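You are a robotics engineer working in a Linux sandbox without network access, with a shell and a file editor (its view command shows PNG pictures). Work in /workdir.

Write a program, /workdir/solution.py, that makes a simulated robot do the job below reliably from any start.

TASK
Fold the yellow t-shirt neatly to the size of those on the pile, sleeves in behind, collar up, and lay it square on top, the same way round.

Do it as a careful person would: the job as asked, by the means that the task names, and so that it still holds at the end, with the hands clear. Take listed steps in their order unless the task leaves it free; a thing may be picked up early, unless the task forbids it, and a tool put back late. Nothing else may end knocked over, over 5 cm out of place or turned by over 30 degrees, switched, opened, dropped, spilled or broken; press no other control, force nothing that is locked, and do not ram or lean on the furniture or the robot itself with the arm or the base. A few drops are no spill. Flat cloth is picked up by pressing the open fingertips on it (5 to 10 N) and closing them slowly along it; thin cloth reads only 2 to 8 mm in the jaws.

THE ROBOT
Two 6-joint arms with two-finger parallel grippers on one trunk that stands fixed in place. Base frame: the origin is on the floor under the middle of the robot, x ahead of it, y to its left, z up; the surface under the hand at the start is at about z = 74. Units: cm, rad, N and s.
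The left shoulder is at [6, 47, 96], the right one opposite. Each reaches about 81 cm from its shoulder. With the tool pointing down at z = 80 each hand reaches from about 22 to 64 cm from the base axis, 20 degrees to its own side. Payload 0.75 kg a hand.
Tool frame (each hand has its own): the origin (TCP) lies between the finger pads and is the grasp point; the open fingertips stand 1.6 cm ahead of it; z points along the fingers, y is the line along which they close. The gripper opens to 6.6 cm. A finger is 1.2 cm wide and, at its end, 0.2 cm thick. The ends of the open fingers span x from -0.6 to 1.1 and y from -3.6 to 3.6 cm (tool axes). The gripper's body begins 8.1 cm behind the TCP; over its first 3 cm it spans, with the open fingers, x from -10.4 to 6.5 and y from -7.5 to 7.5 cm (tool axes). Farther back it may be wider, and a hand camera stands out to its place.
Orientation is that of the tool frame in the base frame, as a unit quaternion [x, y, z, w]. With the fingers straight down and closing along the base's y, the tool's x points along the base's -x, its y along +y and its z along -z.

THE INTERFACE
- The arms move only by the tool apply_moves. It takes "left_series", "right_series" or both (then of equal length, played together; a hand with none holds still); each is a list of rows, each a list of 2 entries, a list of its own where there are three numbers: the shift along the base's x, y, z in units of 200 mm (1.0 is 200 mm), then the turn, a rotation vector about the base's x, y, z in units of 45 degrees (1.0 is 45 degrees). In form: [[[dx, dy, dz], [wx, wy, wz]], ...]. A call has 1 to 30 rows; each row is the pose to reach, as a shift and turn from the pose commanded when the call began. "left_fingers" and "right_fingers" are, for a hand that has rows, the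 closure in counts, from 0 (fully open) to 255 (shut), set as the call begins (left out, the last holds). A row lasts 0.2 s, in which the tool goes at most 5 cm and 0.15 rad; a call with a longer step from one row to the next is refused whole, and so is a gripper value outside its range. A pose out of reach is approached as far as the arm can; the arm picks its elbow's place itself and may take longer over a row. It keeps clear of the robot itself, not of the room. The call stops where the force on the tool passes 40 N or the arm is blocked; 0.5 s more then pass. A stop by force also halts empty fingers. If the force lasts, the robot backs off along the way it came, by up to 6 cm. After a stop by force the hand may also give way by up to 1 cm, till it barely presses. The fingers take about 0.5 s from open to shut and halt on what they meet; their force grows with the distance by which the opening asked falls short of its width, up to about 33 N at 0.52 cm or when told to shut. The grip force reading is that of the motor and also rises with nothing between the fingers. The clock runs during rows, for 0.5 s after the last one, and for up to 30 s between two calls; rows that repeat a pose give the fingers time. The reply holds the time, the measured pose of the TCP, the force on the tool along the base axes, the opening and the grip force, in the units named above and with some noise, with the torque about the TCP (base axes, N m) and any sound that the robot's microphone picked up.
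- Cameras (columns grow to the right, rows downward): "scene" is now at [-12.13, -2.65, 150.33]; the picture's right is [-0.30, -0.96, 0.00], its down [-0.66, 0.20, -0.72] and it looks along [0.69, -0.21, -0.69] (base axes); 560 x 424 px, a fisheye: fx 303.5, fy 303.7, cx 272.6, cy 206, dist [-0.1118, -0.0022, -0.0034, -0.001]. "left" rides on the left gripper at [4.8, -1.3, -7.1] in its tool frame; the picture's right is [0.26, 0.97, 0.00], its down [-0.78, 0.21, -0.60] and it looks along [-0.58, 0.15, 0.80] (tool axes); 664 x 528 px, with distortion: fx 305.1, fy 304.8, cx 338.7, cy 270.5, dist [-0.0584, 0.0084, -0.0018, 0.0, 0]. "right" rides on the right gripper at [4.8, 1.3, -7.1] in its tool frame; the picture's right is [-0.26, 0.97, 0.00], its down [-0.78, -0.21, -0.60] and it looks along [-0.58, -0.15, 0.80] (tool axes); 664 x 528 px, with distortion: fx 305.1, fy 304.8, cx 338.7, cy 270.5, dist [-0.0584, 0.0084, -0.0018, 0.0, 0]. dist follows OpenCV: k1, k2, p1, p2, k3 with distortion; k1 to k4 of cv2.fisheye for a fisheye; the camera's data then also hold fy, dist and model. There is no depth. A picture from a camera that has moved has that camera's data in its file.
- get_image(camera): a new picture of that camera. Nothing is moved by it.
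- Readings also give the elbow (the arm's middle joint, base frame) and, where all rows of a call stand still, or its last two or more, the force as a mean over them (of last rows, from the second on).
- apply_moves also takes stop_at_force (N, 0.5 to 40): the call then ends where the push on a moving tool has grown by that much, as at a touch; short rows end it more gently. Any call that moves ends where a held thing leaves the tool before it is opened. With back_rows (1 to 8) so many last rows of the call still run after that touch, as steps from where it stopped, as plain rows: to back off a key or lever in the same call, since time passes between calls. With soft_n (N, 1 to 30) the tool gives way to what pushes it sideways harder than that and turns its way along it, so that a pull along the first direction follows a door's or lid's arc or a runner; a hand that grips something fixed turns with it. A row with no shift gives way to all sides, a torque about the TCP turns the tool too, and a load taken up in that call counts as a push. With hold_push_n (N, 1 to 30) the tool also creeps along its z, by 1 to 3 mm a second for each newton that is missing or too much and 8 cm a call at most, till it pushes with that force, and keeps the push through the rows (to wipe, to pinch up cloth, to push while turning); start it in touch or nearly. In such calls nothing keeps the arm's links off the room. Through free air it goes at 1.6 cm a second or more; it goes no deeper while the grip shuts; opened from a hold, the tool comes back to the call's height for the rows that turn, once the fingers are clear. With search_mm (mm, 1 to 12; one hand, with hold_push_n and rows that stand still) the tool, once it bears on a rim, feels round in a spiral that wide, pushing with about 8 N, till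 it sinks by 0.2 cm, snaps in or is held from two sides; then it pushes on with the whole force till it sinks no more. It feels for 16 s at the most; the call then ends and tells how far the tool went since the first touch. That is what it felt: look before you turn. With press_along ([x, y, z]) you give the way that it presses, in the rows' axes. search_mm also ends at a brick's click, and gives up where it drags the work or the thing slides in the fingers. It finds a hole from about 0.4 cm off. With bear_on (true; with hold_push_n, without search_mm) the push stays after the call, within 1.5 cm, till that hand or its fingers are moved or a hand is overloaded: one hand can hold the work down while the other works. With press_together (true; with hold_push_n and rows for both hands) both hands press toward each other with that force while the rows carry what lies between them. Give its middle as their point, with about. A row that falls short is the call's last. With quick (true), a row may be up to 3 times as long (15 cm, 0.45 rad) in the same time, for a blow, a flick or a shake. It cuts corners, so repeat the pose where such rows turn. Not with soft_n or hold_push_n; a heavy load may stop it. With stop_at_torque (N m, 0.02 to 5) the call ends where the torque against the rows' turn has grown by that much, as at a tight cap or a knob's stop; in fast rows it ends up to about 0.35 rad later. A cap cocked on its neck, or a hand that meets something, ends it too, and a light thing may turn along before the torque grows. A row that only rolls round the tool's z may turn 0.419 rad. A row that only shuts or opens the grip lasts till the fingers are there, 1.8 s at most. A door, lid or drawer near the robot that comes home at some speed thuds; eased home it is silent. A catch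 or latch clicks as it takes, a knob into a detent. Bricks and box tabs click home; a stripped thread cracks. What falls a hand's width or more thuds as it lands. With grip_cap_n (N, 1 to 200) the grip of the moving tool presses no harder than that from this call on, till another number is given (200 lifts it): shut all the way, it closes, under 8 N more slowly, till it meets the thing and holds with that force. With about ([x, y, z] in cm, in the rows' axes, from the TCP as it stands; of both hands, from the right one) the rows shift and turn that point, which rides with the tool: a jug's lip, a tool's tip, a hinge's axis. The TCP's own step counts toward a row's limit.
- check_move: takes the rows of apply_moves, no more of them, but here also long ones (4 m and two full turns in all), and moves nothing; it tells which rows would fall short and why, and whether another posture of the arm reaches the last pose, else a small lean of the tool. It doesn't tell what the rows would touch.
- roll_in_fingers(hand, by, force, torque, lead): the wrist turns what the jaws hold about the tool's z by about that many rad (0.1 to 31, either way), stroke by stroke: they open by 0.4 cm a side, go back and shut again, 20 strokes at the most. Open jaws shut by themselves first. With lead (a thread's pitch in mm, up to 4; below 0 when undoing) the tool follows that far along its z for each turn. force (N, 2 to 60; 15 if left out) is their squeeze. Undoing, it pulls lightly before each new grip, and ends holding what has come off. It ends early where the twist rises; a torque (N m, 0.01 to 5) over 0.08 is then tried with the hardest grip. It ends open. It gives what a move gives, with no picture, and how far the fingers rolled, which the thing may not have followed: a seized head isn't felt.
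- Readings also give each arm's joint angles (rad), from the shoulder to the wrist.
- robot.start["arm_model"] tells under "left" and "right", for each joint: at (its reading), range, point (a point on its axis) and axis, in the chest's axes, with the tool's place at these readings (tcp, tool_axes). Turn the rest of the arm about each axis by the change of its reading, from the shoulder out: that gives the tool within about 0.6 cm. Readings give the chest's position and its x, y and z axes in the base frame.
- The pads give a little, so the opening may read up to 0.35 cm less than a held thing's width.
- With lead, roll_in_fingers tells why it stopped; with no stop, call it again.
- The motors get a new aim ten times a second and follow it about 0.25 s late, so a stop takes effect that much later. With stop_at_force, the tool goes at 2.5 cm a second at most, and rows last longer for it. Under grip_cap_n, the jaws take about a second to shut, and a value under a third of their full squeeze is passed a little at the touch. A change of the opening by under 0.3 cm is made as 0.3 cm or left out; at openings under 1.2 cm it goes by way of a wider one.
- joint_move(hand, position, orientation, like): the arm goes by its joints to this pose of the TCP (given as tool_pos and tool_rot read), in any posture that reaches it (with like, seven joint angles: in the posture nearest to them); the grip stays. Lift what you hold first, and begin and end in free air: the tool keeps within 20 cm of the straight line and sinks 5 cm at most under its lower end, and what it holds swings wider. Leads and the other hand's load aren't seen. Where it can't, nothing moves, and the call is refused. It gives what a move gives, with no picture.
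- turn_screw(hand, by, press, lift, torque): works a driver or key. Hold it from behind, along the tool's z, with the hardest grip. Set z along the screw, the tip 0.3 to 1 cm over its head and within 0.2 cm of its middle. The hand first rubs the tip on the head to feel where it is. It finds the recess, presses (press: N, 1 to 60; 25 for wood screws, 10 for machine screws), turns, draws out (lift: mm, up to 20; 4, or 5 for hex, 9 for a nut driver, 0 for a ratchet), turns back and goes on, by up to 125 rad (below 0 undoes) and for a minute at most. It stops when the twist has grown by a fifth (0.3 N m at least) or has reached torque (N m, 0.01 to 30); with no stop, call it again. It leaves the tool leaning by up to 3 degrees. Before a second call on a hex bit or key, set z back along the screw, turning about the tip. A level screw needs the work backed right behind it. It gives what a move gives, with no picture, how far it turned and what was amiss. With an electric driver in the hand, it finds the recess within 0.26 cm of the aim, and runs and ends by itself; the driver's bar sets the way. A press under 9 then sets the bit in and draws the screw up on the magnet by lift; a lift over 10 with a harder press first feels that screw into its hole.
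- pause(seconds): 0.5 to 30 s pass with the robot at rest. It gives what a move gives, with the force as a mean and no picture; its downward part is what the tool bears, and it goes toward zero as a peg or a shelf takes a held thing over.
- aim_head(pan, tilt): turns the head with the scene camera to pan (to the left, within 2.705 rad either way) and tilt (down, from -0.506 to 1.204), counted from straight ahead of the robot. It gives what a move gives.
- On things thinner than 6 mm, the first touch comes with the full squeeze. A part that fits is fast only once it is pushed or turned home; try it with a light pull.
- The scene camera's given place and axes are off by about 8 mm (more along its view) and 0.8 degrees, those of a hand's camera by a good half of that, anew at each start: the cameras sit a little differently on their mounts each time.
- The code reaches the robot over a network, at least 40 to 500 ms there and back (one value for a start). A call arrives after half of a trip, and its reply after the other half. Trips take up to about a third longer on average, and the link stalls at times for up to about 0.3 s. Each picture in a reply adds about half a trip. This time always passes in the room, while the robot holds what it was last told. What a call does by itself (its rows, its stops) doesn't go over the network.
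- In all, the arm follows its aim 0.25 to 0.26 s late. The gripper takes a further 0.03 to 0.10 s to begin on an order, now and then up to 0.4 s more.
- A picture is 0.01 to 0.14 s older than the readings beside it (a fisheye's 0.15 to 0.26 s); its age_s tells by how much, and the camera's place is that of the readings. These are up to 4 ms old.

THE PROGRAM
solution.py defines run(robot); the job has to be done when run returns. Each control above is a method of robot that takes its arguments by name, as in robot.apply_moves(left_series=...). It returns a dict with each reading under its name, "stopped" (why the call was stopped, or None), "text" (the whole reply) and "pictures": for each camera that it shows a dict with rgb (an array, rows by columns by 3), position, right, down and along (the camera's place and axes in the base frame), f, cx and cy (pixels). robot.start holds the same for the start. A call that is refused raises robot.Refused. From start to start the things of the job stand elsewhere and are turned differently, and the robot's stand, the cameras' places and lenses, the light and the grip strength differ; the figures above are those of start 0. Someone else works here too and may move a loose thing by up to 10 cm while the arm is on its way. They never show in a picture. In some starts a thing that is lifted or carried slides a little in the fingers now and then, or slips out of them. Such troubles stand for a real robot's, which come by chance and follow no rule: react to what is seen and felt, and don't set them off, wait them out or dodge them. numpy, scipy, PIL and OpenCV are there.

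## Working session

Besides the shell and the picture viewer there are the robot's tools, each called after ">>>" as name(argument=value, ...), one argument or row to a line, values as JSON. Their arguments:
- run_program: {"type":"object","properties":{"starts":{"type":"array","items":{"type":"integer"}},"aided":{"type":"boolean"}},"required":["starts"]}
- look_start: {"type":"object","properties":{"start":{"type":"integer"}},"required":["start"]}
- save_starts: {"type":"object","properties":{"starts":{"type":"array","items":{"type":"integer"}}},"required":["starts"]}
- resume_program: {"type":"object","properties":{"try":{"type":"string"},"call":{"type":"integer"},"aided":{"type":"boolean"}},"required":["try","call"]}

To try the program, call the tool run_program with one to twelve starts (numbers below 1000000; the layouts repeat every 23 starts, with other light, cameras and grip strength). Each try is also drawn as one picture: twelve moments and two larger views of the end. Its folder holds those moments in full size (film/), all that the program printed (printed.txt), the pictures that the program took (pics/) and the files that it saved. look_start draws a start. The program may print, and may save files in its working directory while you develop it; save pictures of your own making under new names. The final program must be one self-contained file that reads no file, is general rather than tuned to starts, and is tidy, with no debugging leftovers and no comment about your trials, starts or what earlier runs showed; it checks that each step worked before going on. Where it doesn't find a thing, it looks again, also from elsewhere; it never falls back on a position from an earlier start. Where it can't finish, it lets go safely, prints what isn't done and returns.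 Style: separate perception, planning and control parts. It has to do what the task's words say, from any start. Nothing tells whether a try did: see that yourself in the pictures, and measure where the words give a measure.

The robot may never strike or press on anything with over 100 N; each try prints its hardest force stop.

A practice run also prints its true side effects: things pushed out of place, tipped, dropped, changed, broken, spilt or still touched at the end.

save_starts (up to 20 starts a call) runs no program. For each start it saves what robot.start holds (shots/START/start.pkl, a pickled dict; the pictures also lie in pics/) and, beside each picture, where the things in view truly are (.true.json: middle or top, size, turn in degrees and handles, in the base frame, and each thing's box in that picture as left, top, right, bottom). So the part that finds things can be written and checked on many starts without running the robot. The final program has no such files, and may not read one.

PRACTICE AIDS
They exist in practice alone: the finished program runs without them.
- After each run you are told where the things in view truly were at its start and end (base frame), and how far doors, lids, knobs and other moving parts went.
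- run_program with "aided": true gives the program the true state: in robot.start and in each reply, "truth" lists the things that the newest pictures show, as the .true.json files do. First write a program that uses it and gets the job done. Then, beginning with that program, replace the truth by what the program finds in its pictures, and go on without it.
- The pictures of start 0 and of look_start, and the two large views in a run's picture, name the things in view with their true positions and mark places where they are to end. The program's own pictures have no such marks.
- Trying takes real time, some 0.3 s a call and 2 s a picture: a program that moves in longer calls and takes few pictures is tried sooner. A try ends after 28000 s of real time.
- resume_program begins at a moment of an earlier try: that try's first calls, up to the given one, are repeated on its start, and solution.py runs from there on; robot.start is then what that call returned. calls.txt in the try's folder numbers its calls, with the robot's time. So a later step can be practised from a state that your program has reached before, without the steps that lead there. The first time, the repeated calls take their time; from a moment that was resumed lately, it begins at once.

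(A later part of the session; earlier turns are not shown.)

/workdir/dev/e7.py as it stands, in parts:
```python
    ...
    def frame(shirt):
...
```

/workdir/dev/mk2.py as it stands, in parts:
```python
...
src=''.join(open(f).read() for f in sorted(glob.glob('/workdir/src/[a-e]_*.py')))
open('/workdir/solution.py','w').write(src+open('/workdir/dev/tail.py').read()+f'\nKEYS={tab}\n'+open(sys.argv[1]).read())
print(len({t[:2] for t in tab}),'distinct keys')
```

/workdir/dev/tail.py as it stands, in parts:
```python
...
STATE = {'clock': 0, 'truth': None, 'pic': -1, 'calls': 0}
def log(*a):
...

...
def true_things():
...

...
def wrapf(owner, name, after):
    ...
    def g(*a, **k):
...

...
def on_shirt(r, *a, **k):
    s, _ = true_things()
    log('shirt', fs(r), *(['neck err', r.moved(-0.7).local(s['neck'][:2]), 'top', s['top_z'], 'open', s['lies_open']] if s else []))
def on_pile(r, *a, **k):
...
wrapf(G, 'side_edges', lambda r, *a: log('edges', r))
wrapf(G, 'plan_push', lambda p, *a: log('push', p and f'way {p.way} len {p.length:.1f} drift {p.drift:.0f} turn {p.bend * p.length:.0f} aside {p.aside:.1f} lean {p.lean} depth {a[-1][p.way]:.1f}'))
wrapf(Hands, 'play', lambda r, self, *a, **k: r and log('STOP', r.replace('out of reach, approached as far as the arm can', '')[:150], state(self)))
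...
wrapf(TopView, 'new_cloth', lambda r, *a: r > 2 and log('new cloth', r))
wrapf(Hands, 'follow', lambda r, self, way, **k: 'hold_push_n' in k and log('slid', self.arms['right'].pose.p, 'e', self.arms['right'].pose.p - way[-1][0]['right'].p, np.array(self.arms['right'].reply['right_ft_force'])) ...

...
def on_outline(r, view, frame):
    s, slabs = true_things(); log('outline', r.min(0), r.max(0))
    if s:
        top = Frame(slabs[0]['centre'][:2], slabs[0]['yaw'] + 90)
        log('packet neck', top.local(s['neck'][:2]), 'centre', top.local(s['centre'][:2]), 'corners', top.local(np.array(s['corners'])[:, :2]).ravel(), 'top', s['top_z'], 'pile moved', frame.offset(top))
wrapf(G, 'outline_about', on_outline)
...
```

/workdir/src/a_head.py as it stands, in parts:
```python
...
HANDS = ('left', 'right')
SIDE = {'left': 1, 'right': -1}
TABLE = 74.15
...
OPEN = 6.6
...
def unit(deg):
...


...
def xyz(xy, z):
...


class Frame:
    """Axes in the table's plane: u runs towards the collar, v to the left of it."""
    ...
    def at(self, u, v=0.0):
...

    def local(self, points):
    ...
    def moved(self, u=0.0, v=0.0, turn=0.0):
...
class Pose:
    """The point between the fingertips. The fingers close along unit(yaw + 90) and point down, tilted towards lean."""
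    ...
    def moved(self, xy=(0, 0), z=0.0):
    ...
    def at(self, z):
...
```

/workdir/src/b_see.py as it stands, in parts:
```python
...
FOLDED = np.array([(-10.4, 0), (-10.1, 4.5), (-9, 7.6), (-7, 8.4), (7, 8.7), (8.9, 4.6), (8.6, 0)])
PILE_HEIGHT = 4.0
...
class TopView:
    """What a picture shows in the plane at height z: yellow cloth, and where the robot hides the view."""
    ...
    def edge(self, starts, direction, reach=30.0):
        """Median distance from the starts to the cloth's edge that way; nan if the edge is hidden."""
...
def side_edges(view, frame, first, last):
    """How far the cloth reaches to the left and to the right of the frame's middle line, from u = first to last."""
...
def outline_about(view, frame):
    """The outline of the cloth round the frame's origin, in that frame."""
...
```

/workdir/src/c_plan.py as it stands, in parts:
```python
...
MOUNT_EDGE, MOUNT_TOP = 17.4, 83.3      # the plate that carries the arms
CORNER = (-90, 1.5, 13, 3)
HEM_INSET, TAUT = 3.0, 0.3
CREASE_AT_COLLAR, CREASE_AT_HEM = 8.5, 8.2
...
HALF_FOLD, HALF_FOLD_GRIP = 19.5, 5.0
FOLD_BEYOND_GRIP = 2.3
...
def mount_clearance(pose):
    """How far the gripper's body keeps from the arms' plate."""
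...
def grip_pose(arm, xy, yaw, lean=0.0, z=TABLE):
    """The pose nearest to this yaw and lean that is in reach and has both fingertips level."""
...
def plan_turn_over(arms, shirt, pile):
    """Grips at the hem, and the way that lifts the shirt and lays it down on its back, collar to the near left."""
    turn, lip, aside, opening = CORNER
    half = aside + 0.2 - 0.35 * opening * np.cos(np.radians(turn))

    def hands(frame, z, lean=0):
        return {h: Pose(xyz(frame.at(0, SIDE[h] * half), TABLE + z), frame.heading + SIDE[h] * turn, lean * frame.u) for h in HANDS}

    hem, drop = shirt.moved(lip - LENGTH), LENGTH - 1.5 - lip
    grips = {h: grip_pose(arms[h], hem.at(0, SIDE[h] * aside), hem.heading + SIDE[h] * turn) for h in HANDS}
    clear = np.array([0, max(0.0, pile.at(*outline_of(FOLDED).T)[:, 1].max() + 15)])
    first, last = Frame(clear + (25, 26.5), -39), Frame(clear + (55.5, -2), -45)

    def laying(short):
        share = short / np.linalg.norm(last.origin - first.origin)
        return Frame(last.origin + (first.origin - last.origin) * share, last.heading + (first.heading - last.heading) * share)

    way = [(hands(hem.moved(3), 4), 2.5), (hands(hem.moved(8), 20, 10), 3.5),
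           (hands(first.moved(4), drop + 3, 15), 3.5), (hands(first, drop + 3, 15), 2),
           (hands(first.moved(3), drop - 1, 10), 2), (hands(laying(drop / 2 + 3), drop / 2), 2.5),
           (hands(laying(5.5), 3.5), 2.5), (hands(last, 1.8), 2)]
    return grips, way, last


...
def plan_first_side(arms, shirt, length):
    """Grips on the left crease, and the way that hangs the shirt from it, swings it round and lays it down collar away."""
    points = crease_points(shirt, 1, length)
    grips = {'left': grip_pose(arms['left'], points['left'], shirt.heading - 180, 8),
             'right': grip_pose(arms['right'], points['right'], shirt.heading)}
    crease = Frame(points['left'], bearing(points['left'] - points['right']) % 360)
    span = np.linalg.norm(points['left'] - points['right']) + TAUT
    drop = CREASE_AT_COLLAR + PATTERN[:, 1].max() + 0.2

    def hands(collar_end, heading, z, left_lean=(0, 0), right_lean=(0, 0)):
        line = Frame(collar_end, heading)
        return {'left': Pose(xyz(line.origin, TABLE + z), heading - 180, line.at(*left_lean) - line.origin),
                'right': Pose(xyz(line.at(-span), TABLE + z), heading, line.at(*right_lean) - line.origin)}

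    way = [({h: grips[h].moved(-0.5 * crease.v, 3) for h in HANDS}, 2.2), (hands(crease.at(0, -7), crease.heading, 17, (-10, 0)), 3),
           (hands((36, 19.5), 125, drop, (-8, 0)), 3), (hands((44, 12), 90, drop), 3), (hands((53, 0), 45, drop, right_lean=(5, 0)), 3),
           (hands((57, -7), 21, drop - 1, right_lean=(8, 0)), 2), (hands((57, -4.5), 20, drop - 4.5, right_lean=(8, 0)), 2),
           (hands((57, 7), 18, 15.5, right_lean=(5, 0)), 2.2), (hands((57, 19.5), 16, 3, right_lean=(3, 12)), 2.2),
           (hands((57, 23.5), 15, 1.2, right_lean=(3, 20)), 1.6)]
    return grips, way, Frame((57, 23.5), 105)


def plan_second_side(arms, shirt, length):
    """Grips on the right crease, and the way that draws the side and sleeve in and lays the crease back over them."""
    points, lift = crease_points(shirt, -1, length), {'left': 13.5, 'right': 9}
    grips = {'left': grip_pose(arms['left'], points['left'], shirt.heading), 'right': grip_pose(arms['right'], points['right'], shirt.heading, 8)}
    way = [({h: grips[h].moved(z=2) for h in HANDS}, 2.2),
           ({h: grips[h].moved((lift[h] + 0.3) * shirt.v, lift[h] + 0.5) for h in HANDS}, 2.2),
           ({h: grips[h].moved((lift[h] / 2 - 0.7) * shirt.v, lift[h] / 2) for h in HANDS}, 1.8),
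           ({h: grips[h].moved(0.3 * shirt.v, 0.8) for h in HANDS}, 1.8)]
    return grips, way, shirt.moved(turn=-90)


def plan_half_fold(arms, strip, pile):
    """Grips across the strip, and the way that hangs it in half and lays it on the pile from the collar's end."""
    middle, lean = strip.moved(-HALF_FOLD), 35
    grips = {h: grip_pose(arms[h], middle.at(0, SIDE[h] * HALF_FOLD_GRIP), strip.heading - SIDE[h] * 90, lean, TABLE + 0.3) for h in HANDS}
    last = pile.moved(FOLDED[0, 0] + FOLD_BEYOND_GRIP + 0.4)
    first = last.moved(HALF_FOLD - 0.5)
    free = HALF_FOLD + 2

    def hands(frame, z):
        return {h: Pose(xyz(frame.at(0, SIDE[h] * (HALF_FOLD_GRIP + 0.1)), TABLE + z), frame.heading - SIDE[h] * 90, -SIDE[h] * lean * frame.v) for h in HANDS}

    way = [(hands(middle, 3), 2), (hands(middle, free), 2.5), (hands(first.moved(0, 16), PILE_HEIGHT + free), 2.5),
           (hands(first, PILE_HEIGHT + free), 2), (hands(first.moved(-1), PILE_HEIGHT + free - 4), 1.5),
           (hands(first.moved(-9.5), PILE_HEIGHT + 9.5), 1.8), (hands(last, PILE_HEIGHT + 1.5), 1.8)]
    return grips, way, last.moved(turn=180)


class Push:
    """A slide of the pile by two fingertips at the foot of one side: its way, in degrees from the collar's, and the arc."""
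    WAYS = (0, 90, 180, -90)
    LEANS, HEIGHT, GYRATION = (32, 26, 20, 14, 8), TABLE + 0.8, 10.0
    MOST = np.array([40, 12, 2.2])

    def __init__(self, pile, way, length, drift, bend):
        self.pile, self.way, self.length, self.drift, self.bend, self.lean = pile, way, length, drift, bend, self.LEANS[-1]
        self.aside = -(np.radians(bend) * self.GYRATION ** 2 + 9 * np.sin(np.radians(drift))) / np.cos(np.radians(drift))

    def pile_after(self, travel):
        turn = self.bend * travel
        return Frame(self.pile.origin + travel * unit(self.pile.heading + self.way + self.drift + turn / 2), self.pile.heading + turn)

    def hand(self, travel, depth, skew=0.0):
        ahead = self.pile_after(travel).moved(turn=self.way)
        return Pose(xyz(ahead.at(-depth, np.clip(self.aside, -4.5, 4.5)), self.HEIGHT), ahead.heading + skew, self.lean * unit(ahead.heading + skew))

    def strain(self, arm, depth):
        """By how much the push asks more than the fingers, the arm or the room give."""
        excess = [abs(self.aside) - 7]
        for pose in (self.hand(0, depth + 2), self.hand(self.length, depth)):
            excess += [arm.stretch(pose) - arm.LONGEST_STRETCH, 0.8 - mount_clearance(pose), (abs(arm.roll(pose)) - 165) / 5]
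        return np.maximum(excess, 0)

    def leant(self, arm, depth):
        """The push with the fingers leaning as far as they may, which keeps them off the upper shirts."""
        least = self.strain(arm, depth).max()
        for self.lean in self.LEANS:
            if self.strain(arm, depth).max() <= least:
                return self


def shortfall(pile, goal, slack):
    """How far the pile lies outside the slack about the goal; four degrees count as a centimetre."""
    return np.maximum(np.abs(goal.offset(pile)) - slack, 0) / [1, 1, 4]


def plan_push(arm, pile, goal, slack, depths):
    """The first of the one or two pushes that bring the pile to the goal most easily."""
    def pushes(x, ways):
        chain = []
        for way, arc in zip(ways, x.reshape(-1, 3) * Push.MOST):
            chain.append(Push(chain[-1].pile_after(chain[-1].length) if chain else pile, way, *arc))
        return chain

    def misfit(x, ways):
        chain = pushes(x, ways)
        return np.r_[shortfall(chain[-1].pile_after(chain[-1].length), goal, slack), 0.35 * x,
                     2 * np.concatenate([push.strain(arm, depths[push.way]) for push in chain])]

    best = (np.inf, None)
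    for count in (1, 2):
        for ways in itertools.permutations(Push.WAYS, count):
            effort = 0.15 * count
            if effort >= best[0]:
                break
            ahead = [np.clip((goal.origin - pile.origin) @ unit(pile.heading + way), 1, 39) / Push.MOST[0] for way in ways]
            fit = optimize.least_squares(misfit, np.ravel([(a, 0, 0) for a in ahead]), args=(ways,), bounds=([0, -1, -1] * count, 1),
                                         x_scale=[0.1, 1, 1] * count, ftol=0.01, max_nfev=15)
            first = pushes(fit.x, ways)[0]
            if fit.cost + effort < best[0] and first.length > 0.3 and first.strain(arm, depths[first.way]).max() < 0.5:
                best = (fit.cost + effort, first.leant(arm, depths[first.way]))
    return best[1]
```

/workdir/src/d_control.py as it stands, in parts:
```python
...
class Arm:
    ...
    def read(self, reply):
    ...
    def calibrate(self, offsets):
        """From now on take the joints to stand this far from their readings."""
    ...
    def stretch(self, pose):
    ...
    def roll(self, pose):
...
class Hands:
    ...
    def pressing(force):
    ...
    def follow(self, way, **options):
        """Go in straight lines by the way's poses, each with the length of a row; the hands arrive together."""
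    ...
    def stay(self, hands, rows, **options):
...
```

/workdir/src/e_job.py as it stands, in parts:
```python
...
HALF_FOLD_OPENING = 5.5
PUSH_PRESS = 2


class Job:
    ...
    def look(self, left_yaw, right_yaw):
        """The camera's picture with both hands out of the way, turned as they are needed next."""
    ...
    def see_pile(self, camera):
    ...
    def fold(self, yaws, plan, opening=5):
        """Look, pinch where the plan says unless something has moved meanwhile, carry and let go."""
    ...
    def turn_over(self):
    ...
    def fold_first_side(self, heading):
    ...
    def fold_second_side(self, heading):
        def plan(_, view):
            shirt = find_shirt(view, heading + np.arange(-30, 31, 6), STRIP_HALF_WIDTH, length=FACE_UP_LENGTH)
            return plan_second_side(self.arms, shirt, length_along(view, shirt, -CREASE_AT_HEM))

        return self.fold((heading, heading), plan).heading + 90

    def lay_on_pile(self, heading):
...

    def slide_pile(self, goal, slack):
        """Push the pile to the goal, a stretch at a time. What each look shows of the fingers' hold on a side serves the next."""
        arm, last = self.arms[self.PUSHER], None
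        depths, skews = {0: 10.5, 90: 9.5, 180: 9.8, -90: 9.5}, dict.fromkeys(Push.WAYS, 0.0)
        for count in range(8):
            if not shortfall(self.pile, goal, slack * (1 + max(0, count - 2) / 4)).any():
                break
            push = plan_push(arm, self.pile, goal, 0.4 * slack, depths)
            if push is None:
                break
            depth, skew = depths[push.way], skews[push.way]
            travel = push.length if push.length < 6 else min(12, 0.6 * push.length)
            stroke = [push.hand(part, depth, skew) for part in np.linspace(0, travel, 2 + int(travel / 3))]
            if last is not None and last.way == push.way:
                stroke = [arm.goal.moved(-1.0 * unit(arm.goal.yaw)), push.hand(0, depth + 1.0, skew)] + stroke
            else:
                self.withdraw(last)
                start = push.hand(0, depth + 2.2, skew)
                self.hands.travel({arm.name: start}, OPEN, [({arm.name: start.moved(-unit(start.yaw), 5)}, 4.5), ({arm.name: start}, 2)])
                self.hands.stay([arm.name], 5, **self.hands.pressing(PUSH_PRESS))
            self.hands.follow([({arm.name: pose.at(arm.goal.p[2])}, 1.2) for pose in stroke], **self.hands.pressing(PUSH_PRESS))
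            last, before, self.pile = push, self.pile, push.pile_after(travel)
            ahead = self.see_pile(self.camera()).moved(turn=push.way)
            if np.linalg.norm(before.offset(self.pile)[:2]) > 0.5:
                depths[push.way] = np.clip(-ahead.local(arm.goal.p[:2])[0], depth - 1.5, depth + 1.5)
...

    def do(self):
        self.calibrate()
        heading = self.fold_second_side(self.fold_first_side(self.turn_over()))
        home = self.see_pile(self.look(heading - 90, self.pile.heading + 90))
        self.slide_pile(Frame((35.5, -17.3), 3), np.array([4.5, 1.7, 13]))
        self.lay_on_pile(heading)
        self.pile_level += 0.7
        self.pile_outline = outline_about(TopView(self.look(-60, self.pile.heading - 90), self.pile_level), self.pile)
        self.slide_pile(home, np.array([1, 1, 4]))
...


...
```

```bash
cd /workdir; python - <<'EOF'
import re
def sub(f, a, b, n=1):
    s=open(f).read(); assert s.count(a)>=1, (f,a); open(f,'w').write(s.replace(a,b))
def between(f, a, b, new):
    s=open(f).read(); i=s.index(a); j=s.index(b,i); open(f,'w').write(s[:i]+new+s[j:])
P='src/c_plan.py'; J='src/e_job.py'; B='src/b_see.py'; D='src/d_control.py'; T='dev/tail.py'
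sub(P,"CORNER = (-90, 1.5, 13, 3)","CORNER = (-90, 1.4, 13, 3)")
sub(P,"Frame(clear + (25, 26.5), -39)","Frame(clear + (27.5, 26), -33)")
sub(P,"(hands(first.moved(3), drop - 1, 10), 2)","(hands(first.moved(2), drop - 0.5, 10), 2)")
sub(P,"(hands(laying(drop / 2 + 3), drop / 2), 2.5)","(hands(laying(drop / 2 + 2), drop / 2), 2.5)")
sub(P,"""(hands((57, 7), 18, 15.5, right_lean=(5, 0)), 2.2), (hands((57, 19.5), 16, 3, right_lean=(3, 12)), 2.2),
           (hands((57, 23.5), 15, 1.2, right_lean=(3, 20)), 1.6)]
    return grips, way, Frame((57, 23.5), 105)""","""(hands((57, 7), 19, 15.5, right_lean=(5, 0)), 2.2), (hands((57, 19.5), 18, 3, right_lean=(3, 12)), 2.2),
           (hands((56.5, 23.5), 17, 1.2, right_lean=(3, 20)), 1.6)]
    return grips, way, Frame((56.5, 23.5), 107)""")
sub(P,"'right': grip_pose(arms['right'], points['right'], shirt.heading, 8)}","'right': grip_pose(arms['right'], points['right'], shirt.heading + 180, -6)}")
sub(J,"return self.fold((heading, heading), plan).heading + 90","return self.fold((heading, heading + 150), plan).heading + 90")
sub(P,"(hands(last, PILE_HEIGHT + 1.5), 1.8)]","(hands(last, PILE_HEIGHT + 2.2), 1.8)]")
between(P,"class Push:","def shortfall",'''class Push:
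    """A slide of the pile by two fingertips at the foot of one side: its way, in degrees from the collar's, and the arc."""
    WAYS = (0, 90, 180, -90)
    LEAN, HEIGHT, GYRATION, RUN_UP = 8, TABLE + 0.7, 10.0, 2.0
    MOST = np.array([40, 12, 2.2])

    def __init__(self, pile, way, depth, length, drift, bend):
        self.pile, self.way, self.depth, self.length, self.drift, self.bend = pile, way, depth, length, drift, bend
        self.aside = -(np.radians(bend) * self.GYRATION ** 2 + 9 * np.sin(np.radians(drift))) / np.cos(np.radians(drift))

    def pile_after(self, travel):
        turn = self.bend * travel
        return Frame(self.pile.origin + travel * unit(self.pile.heading + self.way + self.drift + turn / 2), self.pile.heading + turn)

    def hand(self, travel, lean=LEAN):
        """The hand's pose when the pile has gone this far; below zero it has not met the pile yet."""
        ahead = self.pile_after(max(travel, 0)).moved(turn=self.way)
        return Pose(xyz(ahead.at(min(travel, 0) - self.depth, np.clip(self.aside, -4.5, 4.5)), self.HEIGHT), ahead.heading, lean * ahead.u)

    def strain(self, arm, lean=LEAN):
        """By how much the push asks more than the fingers, the arm or the room give."""
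        excess = [abs(self.aside) - 7]
        for pose in (self.hand(-self.RUN_UP, lean), self.hand(self.length, lean)):
            excess += [(arm.stretch(pose) - arm.LONGEST_STRETCH) / 11, 1.5 - mount_clearance(pose), (abs(arm.roll(pose)) - 155) / 5]
        return np.maximum(excess, 0)

    def stroke(self, arm, travel):
        """The hand's poses, leaning as far as they may, which keeps the fingers off the upper shirts."""
        lean = min(range(26, -11, -4), key=lambda lean: self.strain(arm, lean).sum())
        return [self.hand(part, lean) for part in (-self.RUN_UP, *np.linspace(0, travel, 2 + int(travel / 5)))]


''')
sub(P,"Push(chain[-1].pile_after(chain[-1].length) if chain else pile, way, *arc)","Push(chain[-1].pile_after(chain[-1].length) if chain else pile, way, depths[way], *arc)")
sub(P,"push.strain(arm, depths[push.way]) for","push.strain(arm) for")
sub(P,"first.strain(arm, depths[first.way]).max()","first.strain(arm).max()")
sub(P,"first.leant(arm, depths[first.way]))","first)")
between(J,"    def slide_pile","    def do(self)",'''    def slide_pile(self, goal, slack):
        """Push the pile to the goal, a stretch at a time. What each look shows of the fingers' hold on a side serves the next."""
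        arm, depths = self.arms[self.PUSHER], {0: 10.5, 90: 9.5, 180: 9.8, -90: 9.5}
        for count in range(8):
            if not shortfall(self.pile, goal, slack * (1 + max(0, count - 2) / 4)).any():
                break
            push = plan_push(arm, self.pile, goal, 0.4 * slack, depths)
            if push is None:
                break
            travel = push.length if push.length < 9 else min(17, 0.7 * push.length)
            stroke = push.stroke(arm, travel)
            self.hands.shove(arm, stroke)
            self.pile = push.pile_after(travel)
            pile = self.see_pile(self.look(self.arms['left'].goal.yaw, arm.goal.yaw))
            depths[push.way] = np.clip(-pile.moved(turn=push.way).local(stroke[-1].p[:2])[0], push.depth - 0.8, push.depth + 0.8)

''')
sub(J,"\nPUSH_PRESS = 2","")
s=open(D).read()+'''
    def shove(self, arm, stroke):
        """Feel for the table where the stroke begins, follow it just above, and draw back."""
        start = stroke[0]
        self.travel({arm.name: start}, OPEN, [({arm.name: start.moved(-unit(start.yaw), 5)}, 4.5), ({arm.name: start}, 2)])
        self.stay([arm.name], 5, **self.pressing(2))
        level = np.clip(arm.pose.p[2], TABLE - 0.8, TABLE + 1.0) + 0.35
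        for pose in stroke:
            if self.follow([({arm.name: pose.at(level)}, 1.3)]):
                break
        self.follow([({arm.name: arm.goal.moved(-far * unit(arm.goal.yaw), z)}, 2.5) for far, z in ((1.5, 0.5), (2.5, 8))])
'''
open(D,'w').write(s)
sub(T,"lean {p.lean} depth","lean {np.hypot(*p.stroke(a[0], 1)[0].lean):.0f} depth")
between(T,"wrapf(Hands, 'follow'","\n","")
sub(T,"'open', s['lies_open']]","'hem', r.local(np.array(s['own_corners'])[:2, :2]).ravel()]")
sub(T,"'corners', top.local(np.array(s['corners'])[:, :2]).ravel(), 'top', s['top_z'], 'pile moved'","'corners', top.local(np.array(s['corners'])[:, :2]).ravel(), 'hem', top.local(np.array(s['own_corners'])[:2, :2]).ravel(), 'top', s['top_z'], 'pile moved'")
EOF
cd dev; cat > w6.py <<'EOF'
USE_TRUTH = True
def variant(v):
    return dict(MODE='RRRRZZZZYYYY'[v], CREASE_AT_HEM=(5.5, 6.2, 7, 6.2, 8, 8, 7.3, 7.3, 8.3, 8.3, 8.3, 7.5)[v], CREASE_AT_COLLAR=(9, 8.8, 8.6, 9.3, 8.5, 8.5, 8.7, 8.7, 8.6, 8.6, 8.6, 8.8)[v],
                LIFT=(0, 0, 0, 0, 15, 13, 15, 17, 15, 16.5, 15, 16.5)[v], N5=((3.2, 4.5), (4, 5.5), (2.2, 4.5), (3.2, 3.5))[v % 4])
LEAN2 = 35
def across(frame, z, half):
    return {h: Pose(xyz(frame.at(0, SIDE[h] * half), TABLE + z), frame.heading - SIDE[h] * 90, -SIDE[h] * LEAN2 * frame.v) for h in HANDS}
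def grips_across(arms, frame, half, z):
    return {h: grip_pose(arms[h], frame.at(0, SIDE[h] * half), frame.heading - SIDE[h] * 90, LEAN2, TABLE + z) for h in HANDS}
hanging_half_fold = plan_half_fold
def plan_half_fold(arms, strip, pile):
    if MODE == 'R': return hanging_half_fold(arms, strip, pile)
    g = HALF_FOLD_GRIP; middle = strip.moved(-HALF_FOLD - (0.5 if MODE == 'Y' else 0)); grips = grips_across(arms, middle, g, 0.3); g += 0.1
    if MODE == 'Z':
        last = pile.moved(FOLDED[0, 0] + FOLD_BEYOND_GRIP); first = pile.moved(17)
        way = [(across(middle.moved(1), 3, g), 2), (across(middle.moved(8), LIFT, g), 2.2), (across(first.moved(0, 12, 15), LIFT, g), 2.2), (across(first.moved(0, -1), LIFT, g), 2),
               (across(pile.moved(11), LIFT - 1, g), 1.8), (across(pile.moved(1), PILE_HEIGHT + 4, g), 1.8), (across(last, PILE_HEIGHT + 2.2, g), 1.8)]
        return grips, way, last.moved(turn=180)
    back = min(17.5, (middle.origin[0] - 28.3) / middle.u[0])
    last = middle.moved(-back)
    way = [(across(middle.moved(1.5), 3, g), 2), (across(middle.moved(9), LIFT, g), 2.2), (across(middle.moved(0), LIFT, g), 2), (across(last.moved(7), LIFT - 5, g), 1.8), (across(last, 2.0, g), 1.8)]
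    STATE['packet'] = last.moved(HALF_FOLD - 1.5)
    return grips, way, last.moved(turn=180)
def plan_n5(arms, view, pile):
    p = STATE['packet']
    left, right = side_edges(view, p, -15, -4); p = p.moved(0, (left - right) / 2)
    end = np.mean([view.edge(p.at(-8, s * np.array([5.5, 6, 6.5])), p.u) for s in (1, -1)]) - 8
    s, _ = true_things(); log('on table: end', end, 'fold', view.edge(p.at(-8, np.array([-4., 0, 4])), -p.u) + 8, 'neck', p.local(s['neck'][:2]), 'hem', p.local(np.array(s['own_corners'])[:2, :2]).ravel(), 'corners', p.local(np.array(s['corners'])[:, :2]).ravel(), s['top_z'])
    line = p.moved(end - N5[0]); g = 6.0; grips = grips_across(arms, line, g, 0.8); g += 0.1
    last = pile.moved(9.0 - N5[0] + 0.5); free = 19.5 - N5[0] + 1; first = last.moved(-free + 0.5)
    way = [(across(line.moved(-1), 3.5, g), 2), (across(line.moved(-8), free + 2, g), 2.5), (across(first.moved(3, 16), PILE_HEIGHT + free + 2, g), 2.5), (across(first, PILE_HEIGHT + free + 1.5, g), 2),
           (across(first.moved(1.5), PILE_HEIGHT + free - 2, g), 1.5), (across(first.moved(free / 2), PILE_HEIGHT + free / 2, g), 1.8), (across(last, PILE_HEIGHT + 2.2, g), 1.8)]
    return grips, way, last
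def do(self):
    self.calibrate()
    heading = self.fold_second_side(self.fold_first_side(self.turn_over()))
    home = self.see_pile(self.look(heading - 90, self.pile.heading + 90))
    self.slide_pile(Frame((36, -17.6), 0), np.array([2, 1.5, 10]))
    self.lay_on_pile(heading)
    if MODE == 'Y':
        self.fold((heading - 90, heading + 90), lambda camera, view: plan_n5(self.arms, TopView(camera, TABLE + 1.5), self.see_pile(camera)) if not STATE.update(v=0) else 0, N5[1])
    self.pile_level += 0.7
    self.pile_outline = outline_about(TopView(self.look(-60, 0), self.pile_level), self.pile)
Job.do = do
EOF
python - <<'EOF'
import re
s=open('/workdir/dev/t3.py').read(); print(s)
EOF
```

```text
from vt import *
C=pickle.load(open('calib.pkl','rb'))
st=pickle.load(open('/workdir/shots/0/start.pkl','rb')); arm=Arm('right',st)
print(arm.pose.p,arm.pose.yaw,arm.pose.lean,(arm.pose.rotation*Rot.from_quat(st['right_tool_rot']).inv()).magnitude())
p=Pose([30,0,80],70,(20,-30)); q=Pose.of_tool(p.tcp,p.rotation); print(q.p,q.yaw,q.lean,p.along,p.rotation.apply([0,0,1]))
D={0: 10.7, 90: 9.3, 180: 9.8, -90: 9.3}
for s in range(23):
    T=C[s][1]; tp=max(T[1:],key=lambda t:t['centre'][2]); home=Frame(tp['centre'][:2],tp['yaw']+90); pile=home; out=f'{s} {home.origin} {home.heading:.0f}: '
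    t0=time.time(); n=0
    for goal,slack in ((Frame((35.5,-17),3),np.array([4,1.5,12])),(home,np.array([.6,.6,2.5]))):
        for k in range(6):
            if np.linalg.norm(shortfall(pile,goal,slack))<0.3: break
            push=plan_push(arm,pile,goal,0.5*slack,D); n+=1
            if push is None: out+='NONE '; break
            out+=f'[{push.way} {push.length:.0f} d{push.drift:.0f} t{push.bend*push.length:.0f}] '; pile=push.pile_after(push.length)
        out+=f'-> {goal.offset(pile).round(1)} | '
    print(out,round((time.time()-t0)/n,2))
```

>>> save_starts(
  starts=[29,44,52,67,75,90,98,113,121,136],
)

```text
shots/29: start.pkl, pics/000_scene.true.json, pics/000_right.true.json, pics/000_left.true.json
shots/44: start.pkl, pics/000_scene.true.json, pics/000_right.true.json, pics/000_left.true.json
shots/52: start.pkl, pics/000_scene.true.json, pics/000_right.true.json, pics/000_left.true.json
shots/67: start.pkl, pics/000_scene.true.json, pics/000_right.true.json, pics/000_left.true.json
shots/75: start.pkl, pics/000_scene.true.json, pics/000_right.true.json, pics/000_left.true.json
shots/90: start.pkl, pics/000_scene.true.json, pics/000_right.true.json, pics/000_left.true.json
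shots/98: start.pkl, pics/000_scene.true.json, pics/000_right.true.json, pics/000_left.true.json
shots/113: start.pkl, pics/000_scene.true.json, pics/000_right.true.json, pics/000_left.true.json
shots/121: start.pkl, pics/000_scene.true.json, pics/000_right.true.json, pics/000_left.true.json
shots/136: start.pkl, pics/000_scene.true.json, pics/000_right.true.json, pics/000_left.true.json
```

```bash
cd /workdir; wc -l src/*.py dev/*.py; cat src/a_head.py src/b_see.py
```

```text
    98 src/a_head.py
   202 src/b_see.py
   187 src/c_plan.py
   238 src/d_control.py
   122 src/e_job.py
    12 dev/an3.py
    25 dev/an3b.py
    34 dev/cam.py
     8 dev/cmp.py
   217 dev/ctl.py
    41 dev/dry.py
    27 dev/e1.py
    37 dev/e2.py
    24 dev/e3.py
    37 dev/e4.py
    14 dev/e5.py
    71 dev/e6.py
   111 dev/e7.py
   123 dev/e8.py
   144 dev/e9.py
    67 dev/head8.py
    23 dev/kin.py
    58 dev/lib0.py
    61 dev/lib1.py
     4 dev/mk.py
     6 dev/mk2.py
    12 dev/mont.py
     9 dev/om.py
    29 dev/ops.py
    37 dev/p1.py
    28 dev/st.py
    11 dev/t1.py
    25 dev/t2.py
    17 dev/t3.py
   107 dev/tail.py
     9 dev/v1.py
    20 dev/v2.py
    39 dev/v3.py
    17 dev/v4.py
    28 dev/v5.py
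    16 dev/v6.py
    29 dev/v7.py
    41 dev/v8.py
    11 dev/v9.py
    16 dev/vt.py
     4 dev/w1.py
    18 dev/w2.py
     4 dev/w3.py
    13 dev/w4.py
     4 dev/w5.py
    44 dev/w6.py
  2579 total
"""Folds a t-shirt that lies on its front and lays it on a pile of folded ones.

The shirt is turned face up by its hem. Each side is then pinched up along its
crease, so that side and sleeve hang free and are laid under; with the first
side the shirt is also swung round to the pile's way. The strip is picked up
across its middle, which folds it in half, and laid on the pile. As that takes
both hands, the pile is slid into their reach first and back to its place last.

Lengths are in cm and angles in degrees, in the base frame.
"""
import itertools

import cv2
import numpy as np
from scipy import ndimage, optimize
from scipy.spatial.transform import Rotation as Rot

HANDS = ('left', 'right')
SIDE = {'left': 1, 'right': -1}
TABLE = 74.15
TIP = 1.6
OPEN = 6.6
DOWN = Rot.from_quat([0, 1, 0, 0])


class Trouble(Exception):
    """A step did not work."""


def unit(deg):
    return np.array([np.cos(np.radians(deg)), np.sin(np.radians(deg))])


def bearing(v):
    return np.degrees(np.arctan2(v[1], v[0]))


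def wrap(deg):
    return (deg + 180) % 360 - 180


def xyz(xy, z):
    return np.array([xy[0], xy[1], z], float)


class Frame:
    """Axes in the table's plane: u runs towards the collar, v to the left of it."""

    def __init__(self, origin, heading):
        self.origin, self.heading = np.array(origin, float), float(heading)
        self.u = unit(heading)
        self.v = np.array([-self.u[1], self.u[0]])

    def at(self, u, v=0.0):
        return self.origin + np.multiply.outer(u, self.u) + np.multiply.outer(v, self.v)

    def local(self, points):
        return (np.asarray(points) - self.origin) @ np.array([self.u, self.v]).T

    def moved(self, u=0.0, v=0.0, turn=0.0):
        return Frame(self.at(u, v), self.heading + turn)

    def offset(self, other):
        """The u, v and turn that lead to the other frame."""
        return np.r_[self.local(other.origin), wrap(other.heading - self.heading)]


class Pose:
    """The point between the fingertips. The fingers close along unit(yaw + 90) and point down, tilted towards lean."""

    def __init__(self, p, yaw, lean=(0, 0)):
        self.p, self.yaw, self.lean = np.array(p, float), float(yaw), np.array(lean, float)
        tilt = np.hypot(*self.lean) + 1e-9
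        self.along = xyz(np.sin(np.radians(tilt)) * self.lean / tilt, -np.cos(np.radians(tilt)))
        self.tcp = self.p - TIP * self.along

    @staticmethod
    def lean_towards(way):
        return np.degrees(np.arctan2(np.hypot(way[0], way[1]), -way[2])) * unit(bearing(way))

    @classmethod
    def of_tool(cls, tcp, rotation):
        along = rotation.apply([0, 0, 1])
        unturned = cls(tcp + TIP * along, 0, cls.lean_towards(along))
        return cls(unturned.p, -np.degrees((unturned.rotation.inv() * rotation).as_rotvec()[2]), unturned.lean)

    @property
    def rotation(self):
        return Rot.from_rotvec(np.radians([self.lean[1], -self.lean[0], 0])) * Rot.from_rotvec([0, 0, np.radians(self.yaw)]) * DOWN

    def moved(self, xy=(0, 0), z=0.0):
        return Pose(self.p + xyz(xy, z), self.yaw, self.lean)

    def at(self, z):
        return Pose(xyz(self.p, z), self.yaw, self.lean)

    def toward(self, other, share):
        return Pose(*(a + (b - a) * share for a, b in ((self.p, other.p), (self.yaw, other.yaw), (self.lean, other.lean))))


# ---------------------------------------------------------------- perception

# Half of the shirt's outline as (u, v), from the hem to the nape; u = 0 joins the collar's tips.
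PATTERN = np.array([(-39.2, 0), (-39.2, 15), (-16.6, 15), (-17.4, 19), (-9.1, 23.8), (-2.7, 11.6), (0, 4.8), (-0.9, 2.8), (-1.2, 0)])
LENGTH, HALF_WIDTH = -PATTERN[0, 0], PATTERN[1, 1]
FACE_UP_LENGTH = LENGTH - 0.7
# Half of a folded shirt's outline, about its middle.
FOLDED = np.array([(-10.4, 0), (-10.1, 4.5), (-9, 7.6), (-7, 8.4), (7, 8.7), (8.9, 4.6), (8.6, 0)])
PILE_HEIGHT = 4.0
CELL = 0.25
GRID_X, GRID_Y = np.arange(14, 80, CELL), np.arange(-68, 50, CELL)


def outline_of(half, spacing=0.5):
    """Evenly spaced points round a symmetric shape."""
    corners = np.vstack([half, half[::-1] * [1, -1]])
    return np.vstack([np.linspace(a, b, int(np.linalg.norm(b - a) / spacing), endpoint=False) for a, b in zip(corners, corners[1:])])


def least_squares(misfit, start, step, **options):
    """Fit with wide central differences, which ride over the grain of a picture."""
    def slopes(x):
        return np.array([(misfit(x + d) - misfit(x - d)) / (2 * step) for d in step * np.eye(len(x))]).T
    return optimize.least_squares(misfit, start, jac=slopes, ftol=1e-4, xtol=1e-4, **options)


class Camera:
    """The head's fisheye, with a correction of its place (cm) and of its axes (a rotation vector)."""

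    def __init__(self, picture, correction=np.zeros(6)):
        self.picture = picture
        self.place = np.array(picture['position']) + correction[:3]
        self.axes = Rot.from_rotvec(correction[3:]).apply([picture[k] for k in ('right', 'down', 'along')])

    def pixel(self, points):
        p, k = self.picture, self.picture['dist']
        x, y, z = np.moveaxis((points - self.place) @ self.axes.T, -1, 0)
        r = np.hypot(x, y) + 1e-9
        t = np.arctan2(r, z)
        t = t * (1 + k[0] * t ** 2 + k[1] * t ** 4 + k[2] * t ** 6 + k[3] * t ** 8)
        return np.stack([p['f'] * x / r * t + p['cx'], p['fy'] * y / r * t + p['cy']], -1)

    def colours(self, pixels):
        pixels = pixels.astype(np.float32)
        return cv2.remap(self.picture['rgb'].astype(np.float32), pixels[..., 0], pixels[..., 1], cv2.INTER_LINEAR)


def find_fingertip(camera, pose):
    """The pixel at which the dark, shut fingers end, or None."""
    tip, root = camera.pixel(np.array([pose.p, pose.p - 3 * pose.along]))
    axes = Frame(tip, bearing(tip - root))
    u, v = np.meshgrid(np.arange(-22, 20, 0.25), np.arange(-22, 22, 0.25), indexing='ij')
    light = cv2.GaussianBlur(camera.colours(axes.at(u, v)).max(-1), (0, 0), 2)
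    black, ground = np.percentile(light, 2), np.percentile(light[u > 8], 20)
    labels, count = ndimage.label(light < (black + ground) / 2)
    if not count or black > 0.6 * ground:
        return None
    finger = labels == 1 + np.bincount(labels[labels > 0] - 1).argmax()
    end = u[finger].max()
    return axes.at(end, v[finger & (u > end - 3)].mean()) if end < u.max() else None


def fit_calibration(sightings, upright):
    """The camera's correction and each arm's joint offsets, from where the fingertips were seen.

    A sighting is (hand, picture, the tip's place as read, its shift for each joint, pixel). With the hand
    upright the offsets hardly move the tip; upright gives each hand's shift for each joint there.
    """
    spread = np.r_[0.9, 0.4, 0.8, np.radians([0.45, 0.45, 0.45]), np.radians([2, 1.2, 1.2, 4, 1.5, 1] * 2)]

    def unpack(x):
        x = x * spread
        return x[:6], {'left': x[6:12], 'right': x[12:]}

    def misses(x):
        correction, offsets = unpack(x)
        return np.array([Camera(picture, correction).pixel(tip + shifts @ offsets[hand]) - pixel for hand, picture, tip, shifts, pixel in sightings])

    def misfit(x):
        return np.r_[misses(x).ravel() / 0.6, np.ravel([upright[h] @ offsets for h, offsets in unpack(x)[1].items()]) / 0.3, x]

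    x = least_squares(misfit, np.zeros(18), 0.05, loss='soft_l1', f_scale=2).x
    if np.median(np.linalg.norm(misses(x), axis=1)) > 2:
        raise Trouble('the camera does not show the fingertips where they should be')
    return unpack(x)


class TopView:
    """What a picture shows in the plane at height z: yellow cloth, and where the robot hides the view."""

    def __init__(self, camera, z=TABLE + 0.4):
        self.camera, self.z = camera, z
        self.xy = np.stack(np.meshgrid(GRID_X, GRID_Y, indexing='ij'), -1)
        pixels = camera.pixel(np.dstack([self.xy, np.full(self.xy.shape[:2], z)]))
        self.rgb = cv2.GaussianBlur(camera.colours(pixels), (0, 0), 0.8)
        warmth, light = self.rgb[..., 0] - self.rgb[..., 2], self.rgb.sum(-1) + 1
        yellow, table = warmth > 0.2 * light + 10, warmth < -0.06 * light
        if yellow.sum() * CELL ** 2 < 50 or not table.any():
            raise Trouble('no yellow cloth is in view')
        self.yellow = warmth > (np.median(warmth[yellow]) + np.median(warmth[table])) / 2
        cloth = ndimage.binary_fill_holes(ndimage.binary_opening(self.yellow, iterations=2))
        dark = ~cloth & (light < 0.55 * np.median(light[table])) & (warmth > -0.07 * light)
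        self.hidden = ndimage.binary_dilation(ndimage.binary_opening(dark, iterations=2), iterations=4)
        self.cloth = cloth
        inside, outside = (cv2.distanceTransform(np.uint8(mask), cv2.DIST_L2, cv2.DIST_MASK_PRECISE) for mask in (cloth, ~cloth))
        self.depth = cv2.GaussianBlur(np.where(cloth, inside - 0.5, 0.5 - outside) * CELL, (0, 0), 1)

    def sample(self, field, points):
        cells = np.moveaxis((points - [GRID_X[0], GRID_Y[0]]) / CELL, -1, 0)
        return ndimage.map_coordinates(field, cells, output=float, order=1, mode='nearest')

    def new_cloth(self, earlier):
        """The area (cm2) of cloth that lies where the earlier view showed bare table."""
        return np.sum(self.cloth & (earlier.depth < -1) & ~earlier.hidden) * CELL ** 2

    def fit(self, frame, outline):
        """The frame moved so that the outline lies on the cloth's edge, and the share of it that does."""
        for reach in (2.0, 0.5):
            seen = outline[self.sample(self.hidden, frame.at(*outline.T)) < 0.5]
            if len(seen) < 0.3 * len(outline):
                return frame, 0.0

            def misfit(x):
                return np.r_[self.sample(self.depth, frame.moved(*x).at(*seen.T)), 0.05 * x]

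            frame = frame.moved(*least_squares(misfit, np.zeros(3), 0.1, loss='cauchy', f_scale=reach).x)
        return frame, np.mean(np.abs(self.sample(self.depth, frame.at(*seen.T))) < 0.8)

    def edge(self, starts, direction, reach=30.0):
        """Median distance from the starts to the cloth's edge that way; nan if the edge is hidden."""
        steps = np.arange(0, reach, 0.1)
        lines = starts[:, None] + steps[:, None] * direction
        first = (self.sample(self.depth, lines) < 0).argmax(1)
        valid = (first > 0) & (self.sample(self.hidden, lines[np.arange(len(lines)), first]) < 0.5)
        return float(np.median(steps[first[valid]])) if valid.any() else np.nan

    def search(self, polygon, headings, near=None):
        """The frame in which the polygon covers most cloth and least bare table, with little cloth just round it."""
        votes = np.where(self.cloth, 1, np.where(self.hidden, 0, -1))[::4, ::4].astype(np.float32)
        middle = (polygon.max(0) + polygon.min(0)) / 2
        size, best = int(np.linalg.norm(polygon - middle, axis=1).max()) + 3, (-np.inf, None)
        for heading in headings:
            stamp = np.zeros((2 * size + 1, 2 * size + 1), np.float32)
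            cv2.fillPoly(stamp, [np.int32(np.round(Frame((size, size), heading).at(*(polygon - middle).T)[:, ::-1]))], 1)
            stamp = 2 * stamp - cv2.dilate(stamp, np.ones((5, 5)))
            score = cv2.filter2D(votes, -1, stamp, borderType=cv2.BORDER_CONSTANT) / np.abs(stamp).sum()
            if near is not None:
                score[np.linalg.norm(self.xy[::4, ::4] - near, axis=-1) > 14] = -1
            i, j = np.unravel_index(score.argmax(), score.shape)
            if score[i, j] > best[0]:
                best = (score[i, j], Frame(self.xy[4 * i, 4 * j], heading).moved(*-middle))
        return best[1]


def find_shirt(view, headings, left=np.inf, right=np.inf, length=LENGTH):
    """Frame of a shirt that is folded under at these distances from its middle line and cut to this length."""
    outline = outline_of(PATTERN)
    shape = np.clip(outline, [-length, -right], [0, left])
    firm = (shape == outline).all(1)
    if length < LENGTH:
        firm &= (np.abs(outline[:, 1]) < 11) | (outline[:, 0] < -19)
    folds = (outline[:, 1] > left) | (outline[:, 1] < -right)
    frame, share = view.fit(view.search(shape, headings), shape[firm | (folds & (left + right < 2 * HALF_WIDTH))])
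    if share < 0.55:
        raise Trouble('the shirt does not lie as it should')
    return frame


def side_edges(view, frame, first, last):
    """How far the cloth reaches to the left and to the right of the frame's middle line, from u = first to last."""
    starts = frame.at(np.linspace(first, last, 9))
    return np.array([view.edge(starts, frame.v), view.edge(starts, -frame.v)])


def length_along(view, shirt, v):
    """From the collar's tips to the hem, about this far to the left of the middle line."""
    length = 25 + view.edge(shirt.at(-25, v + np.linspace(-2, 2, 5)), -shirt.u)
    return length if abs(length - FACE_UP_LENGTH) < 4 else FACE_UP_LENGTH


def find_pile(view, outline, near=None):
    """Frame of the pile. Without a last known one, its collar is at the end away from the print."""
    if near is not None:
        frame, share = view.fit(view.search(outline, near.heading + np.arange(-18, 19, 6), near.origin), outline)
    else:
        frame = view.search(outline, range(0, 180, 6))
        marks = (np.abs(frame.local(view.xy)).max(-1) < 7) & view.cloth
        paleness = view.rgb[..., 2][marks] / view.rgb[..., 0][marks]
        way = bearing(frame.origin - view.xy[marks][paleness > np.percentile(paleness, 98)].mean(0))
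        frame, share = view.fit(frame.moved(turn=90 * np.round(wrap(way - frame.heading) / 90)), outline)
    if share < 0.5:
        raise Trouble('the pile is not in view')
    return frame


def outline_about(view, frame):
    """The outline of the cloth round the frame's origin, in that frame."""
    ways = np.array([unit(angle) for angle in range(0, 360, 3)])
    outline = ways * [[view.edge(frame.origin[None], frame.at(*way) - frame.origin)] for way in ways]
    return outline[~np.isnan(outline[:, 0])]
```

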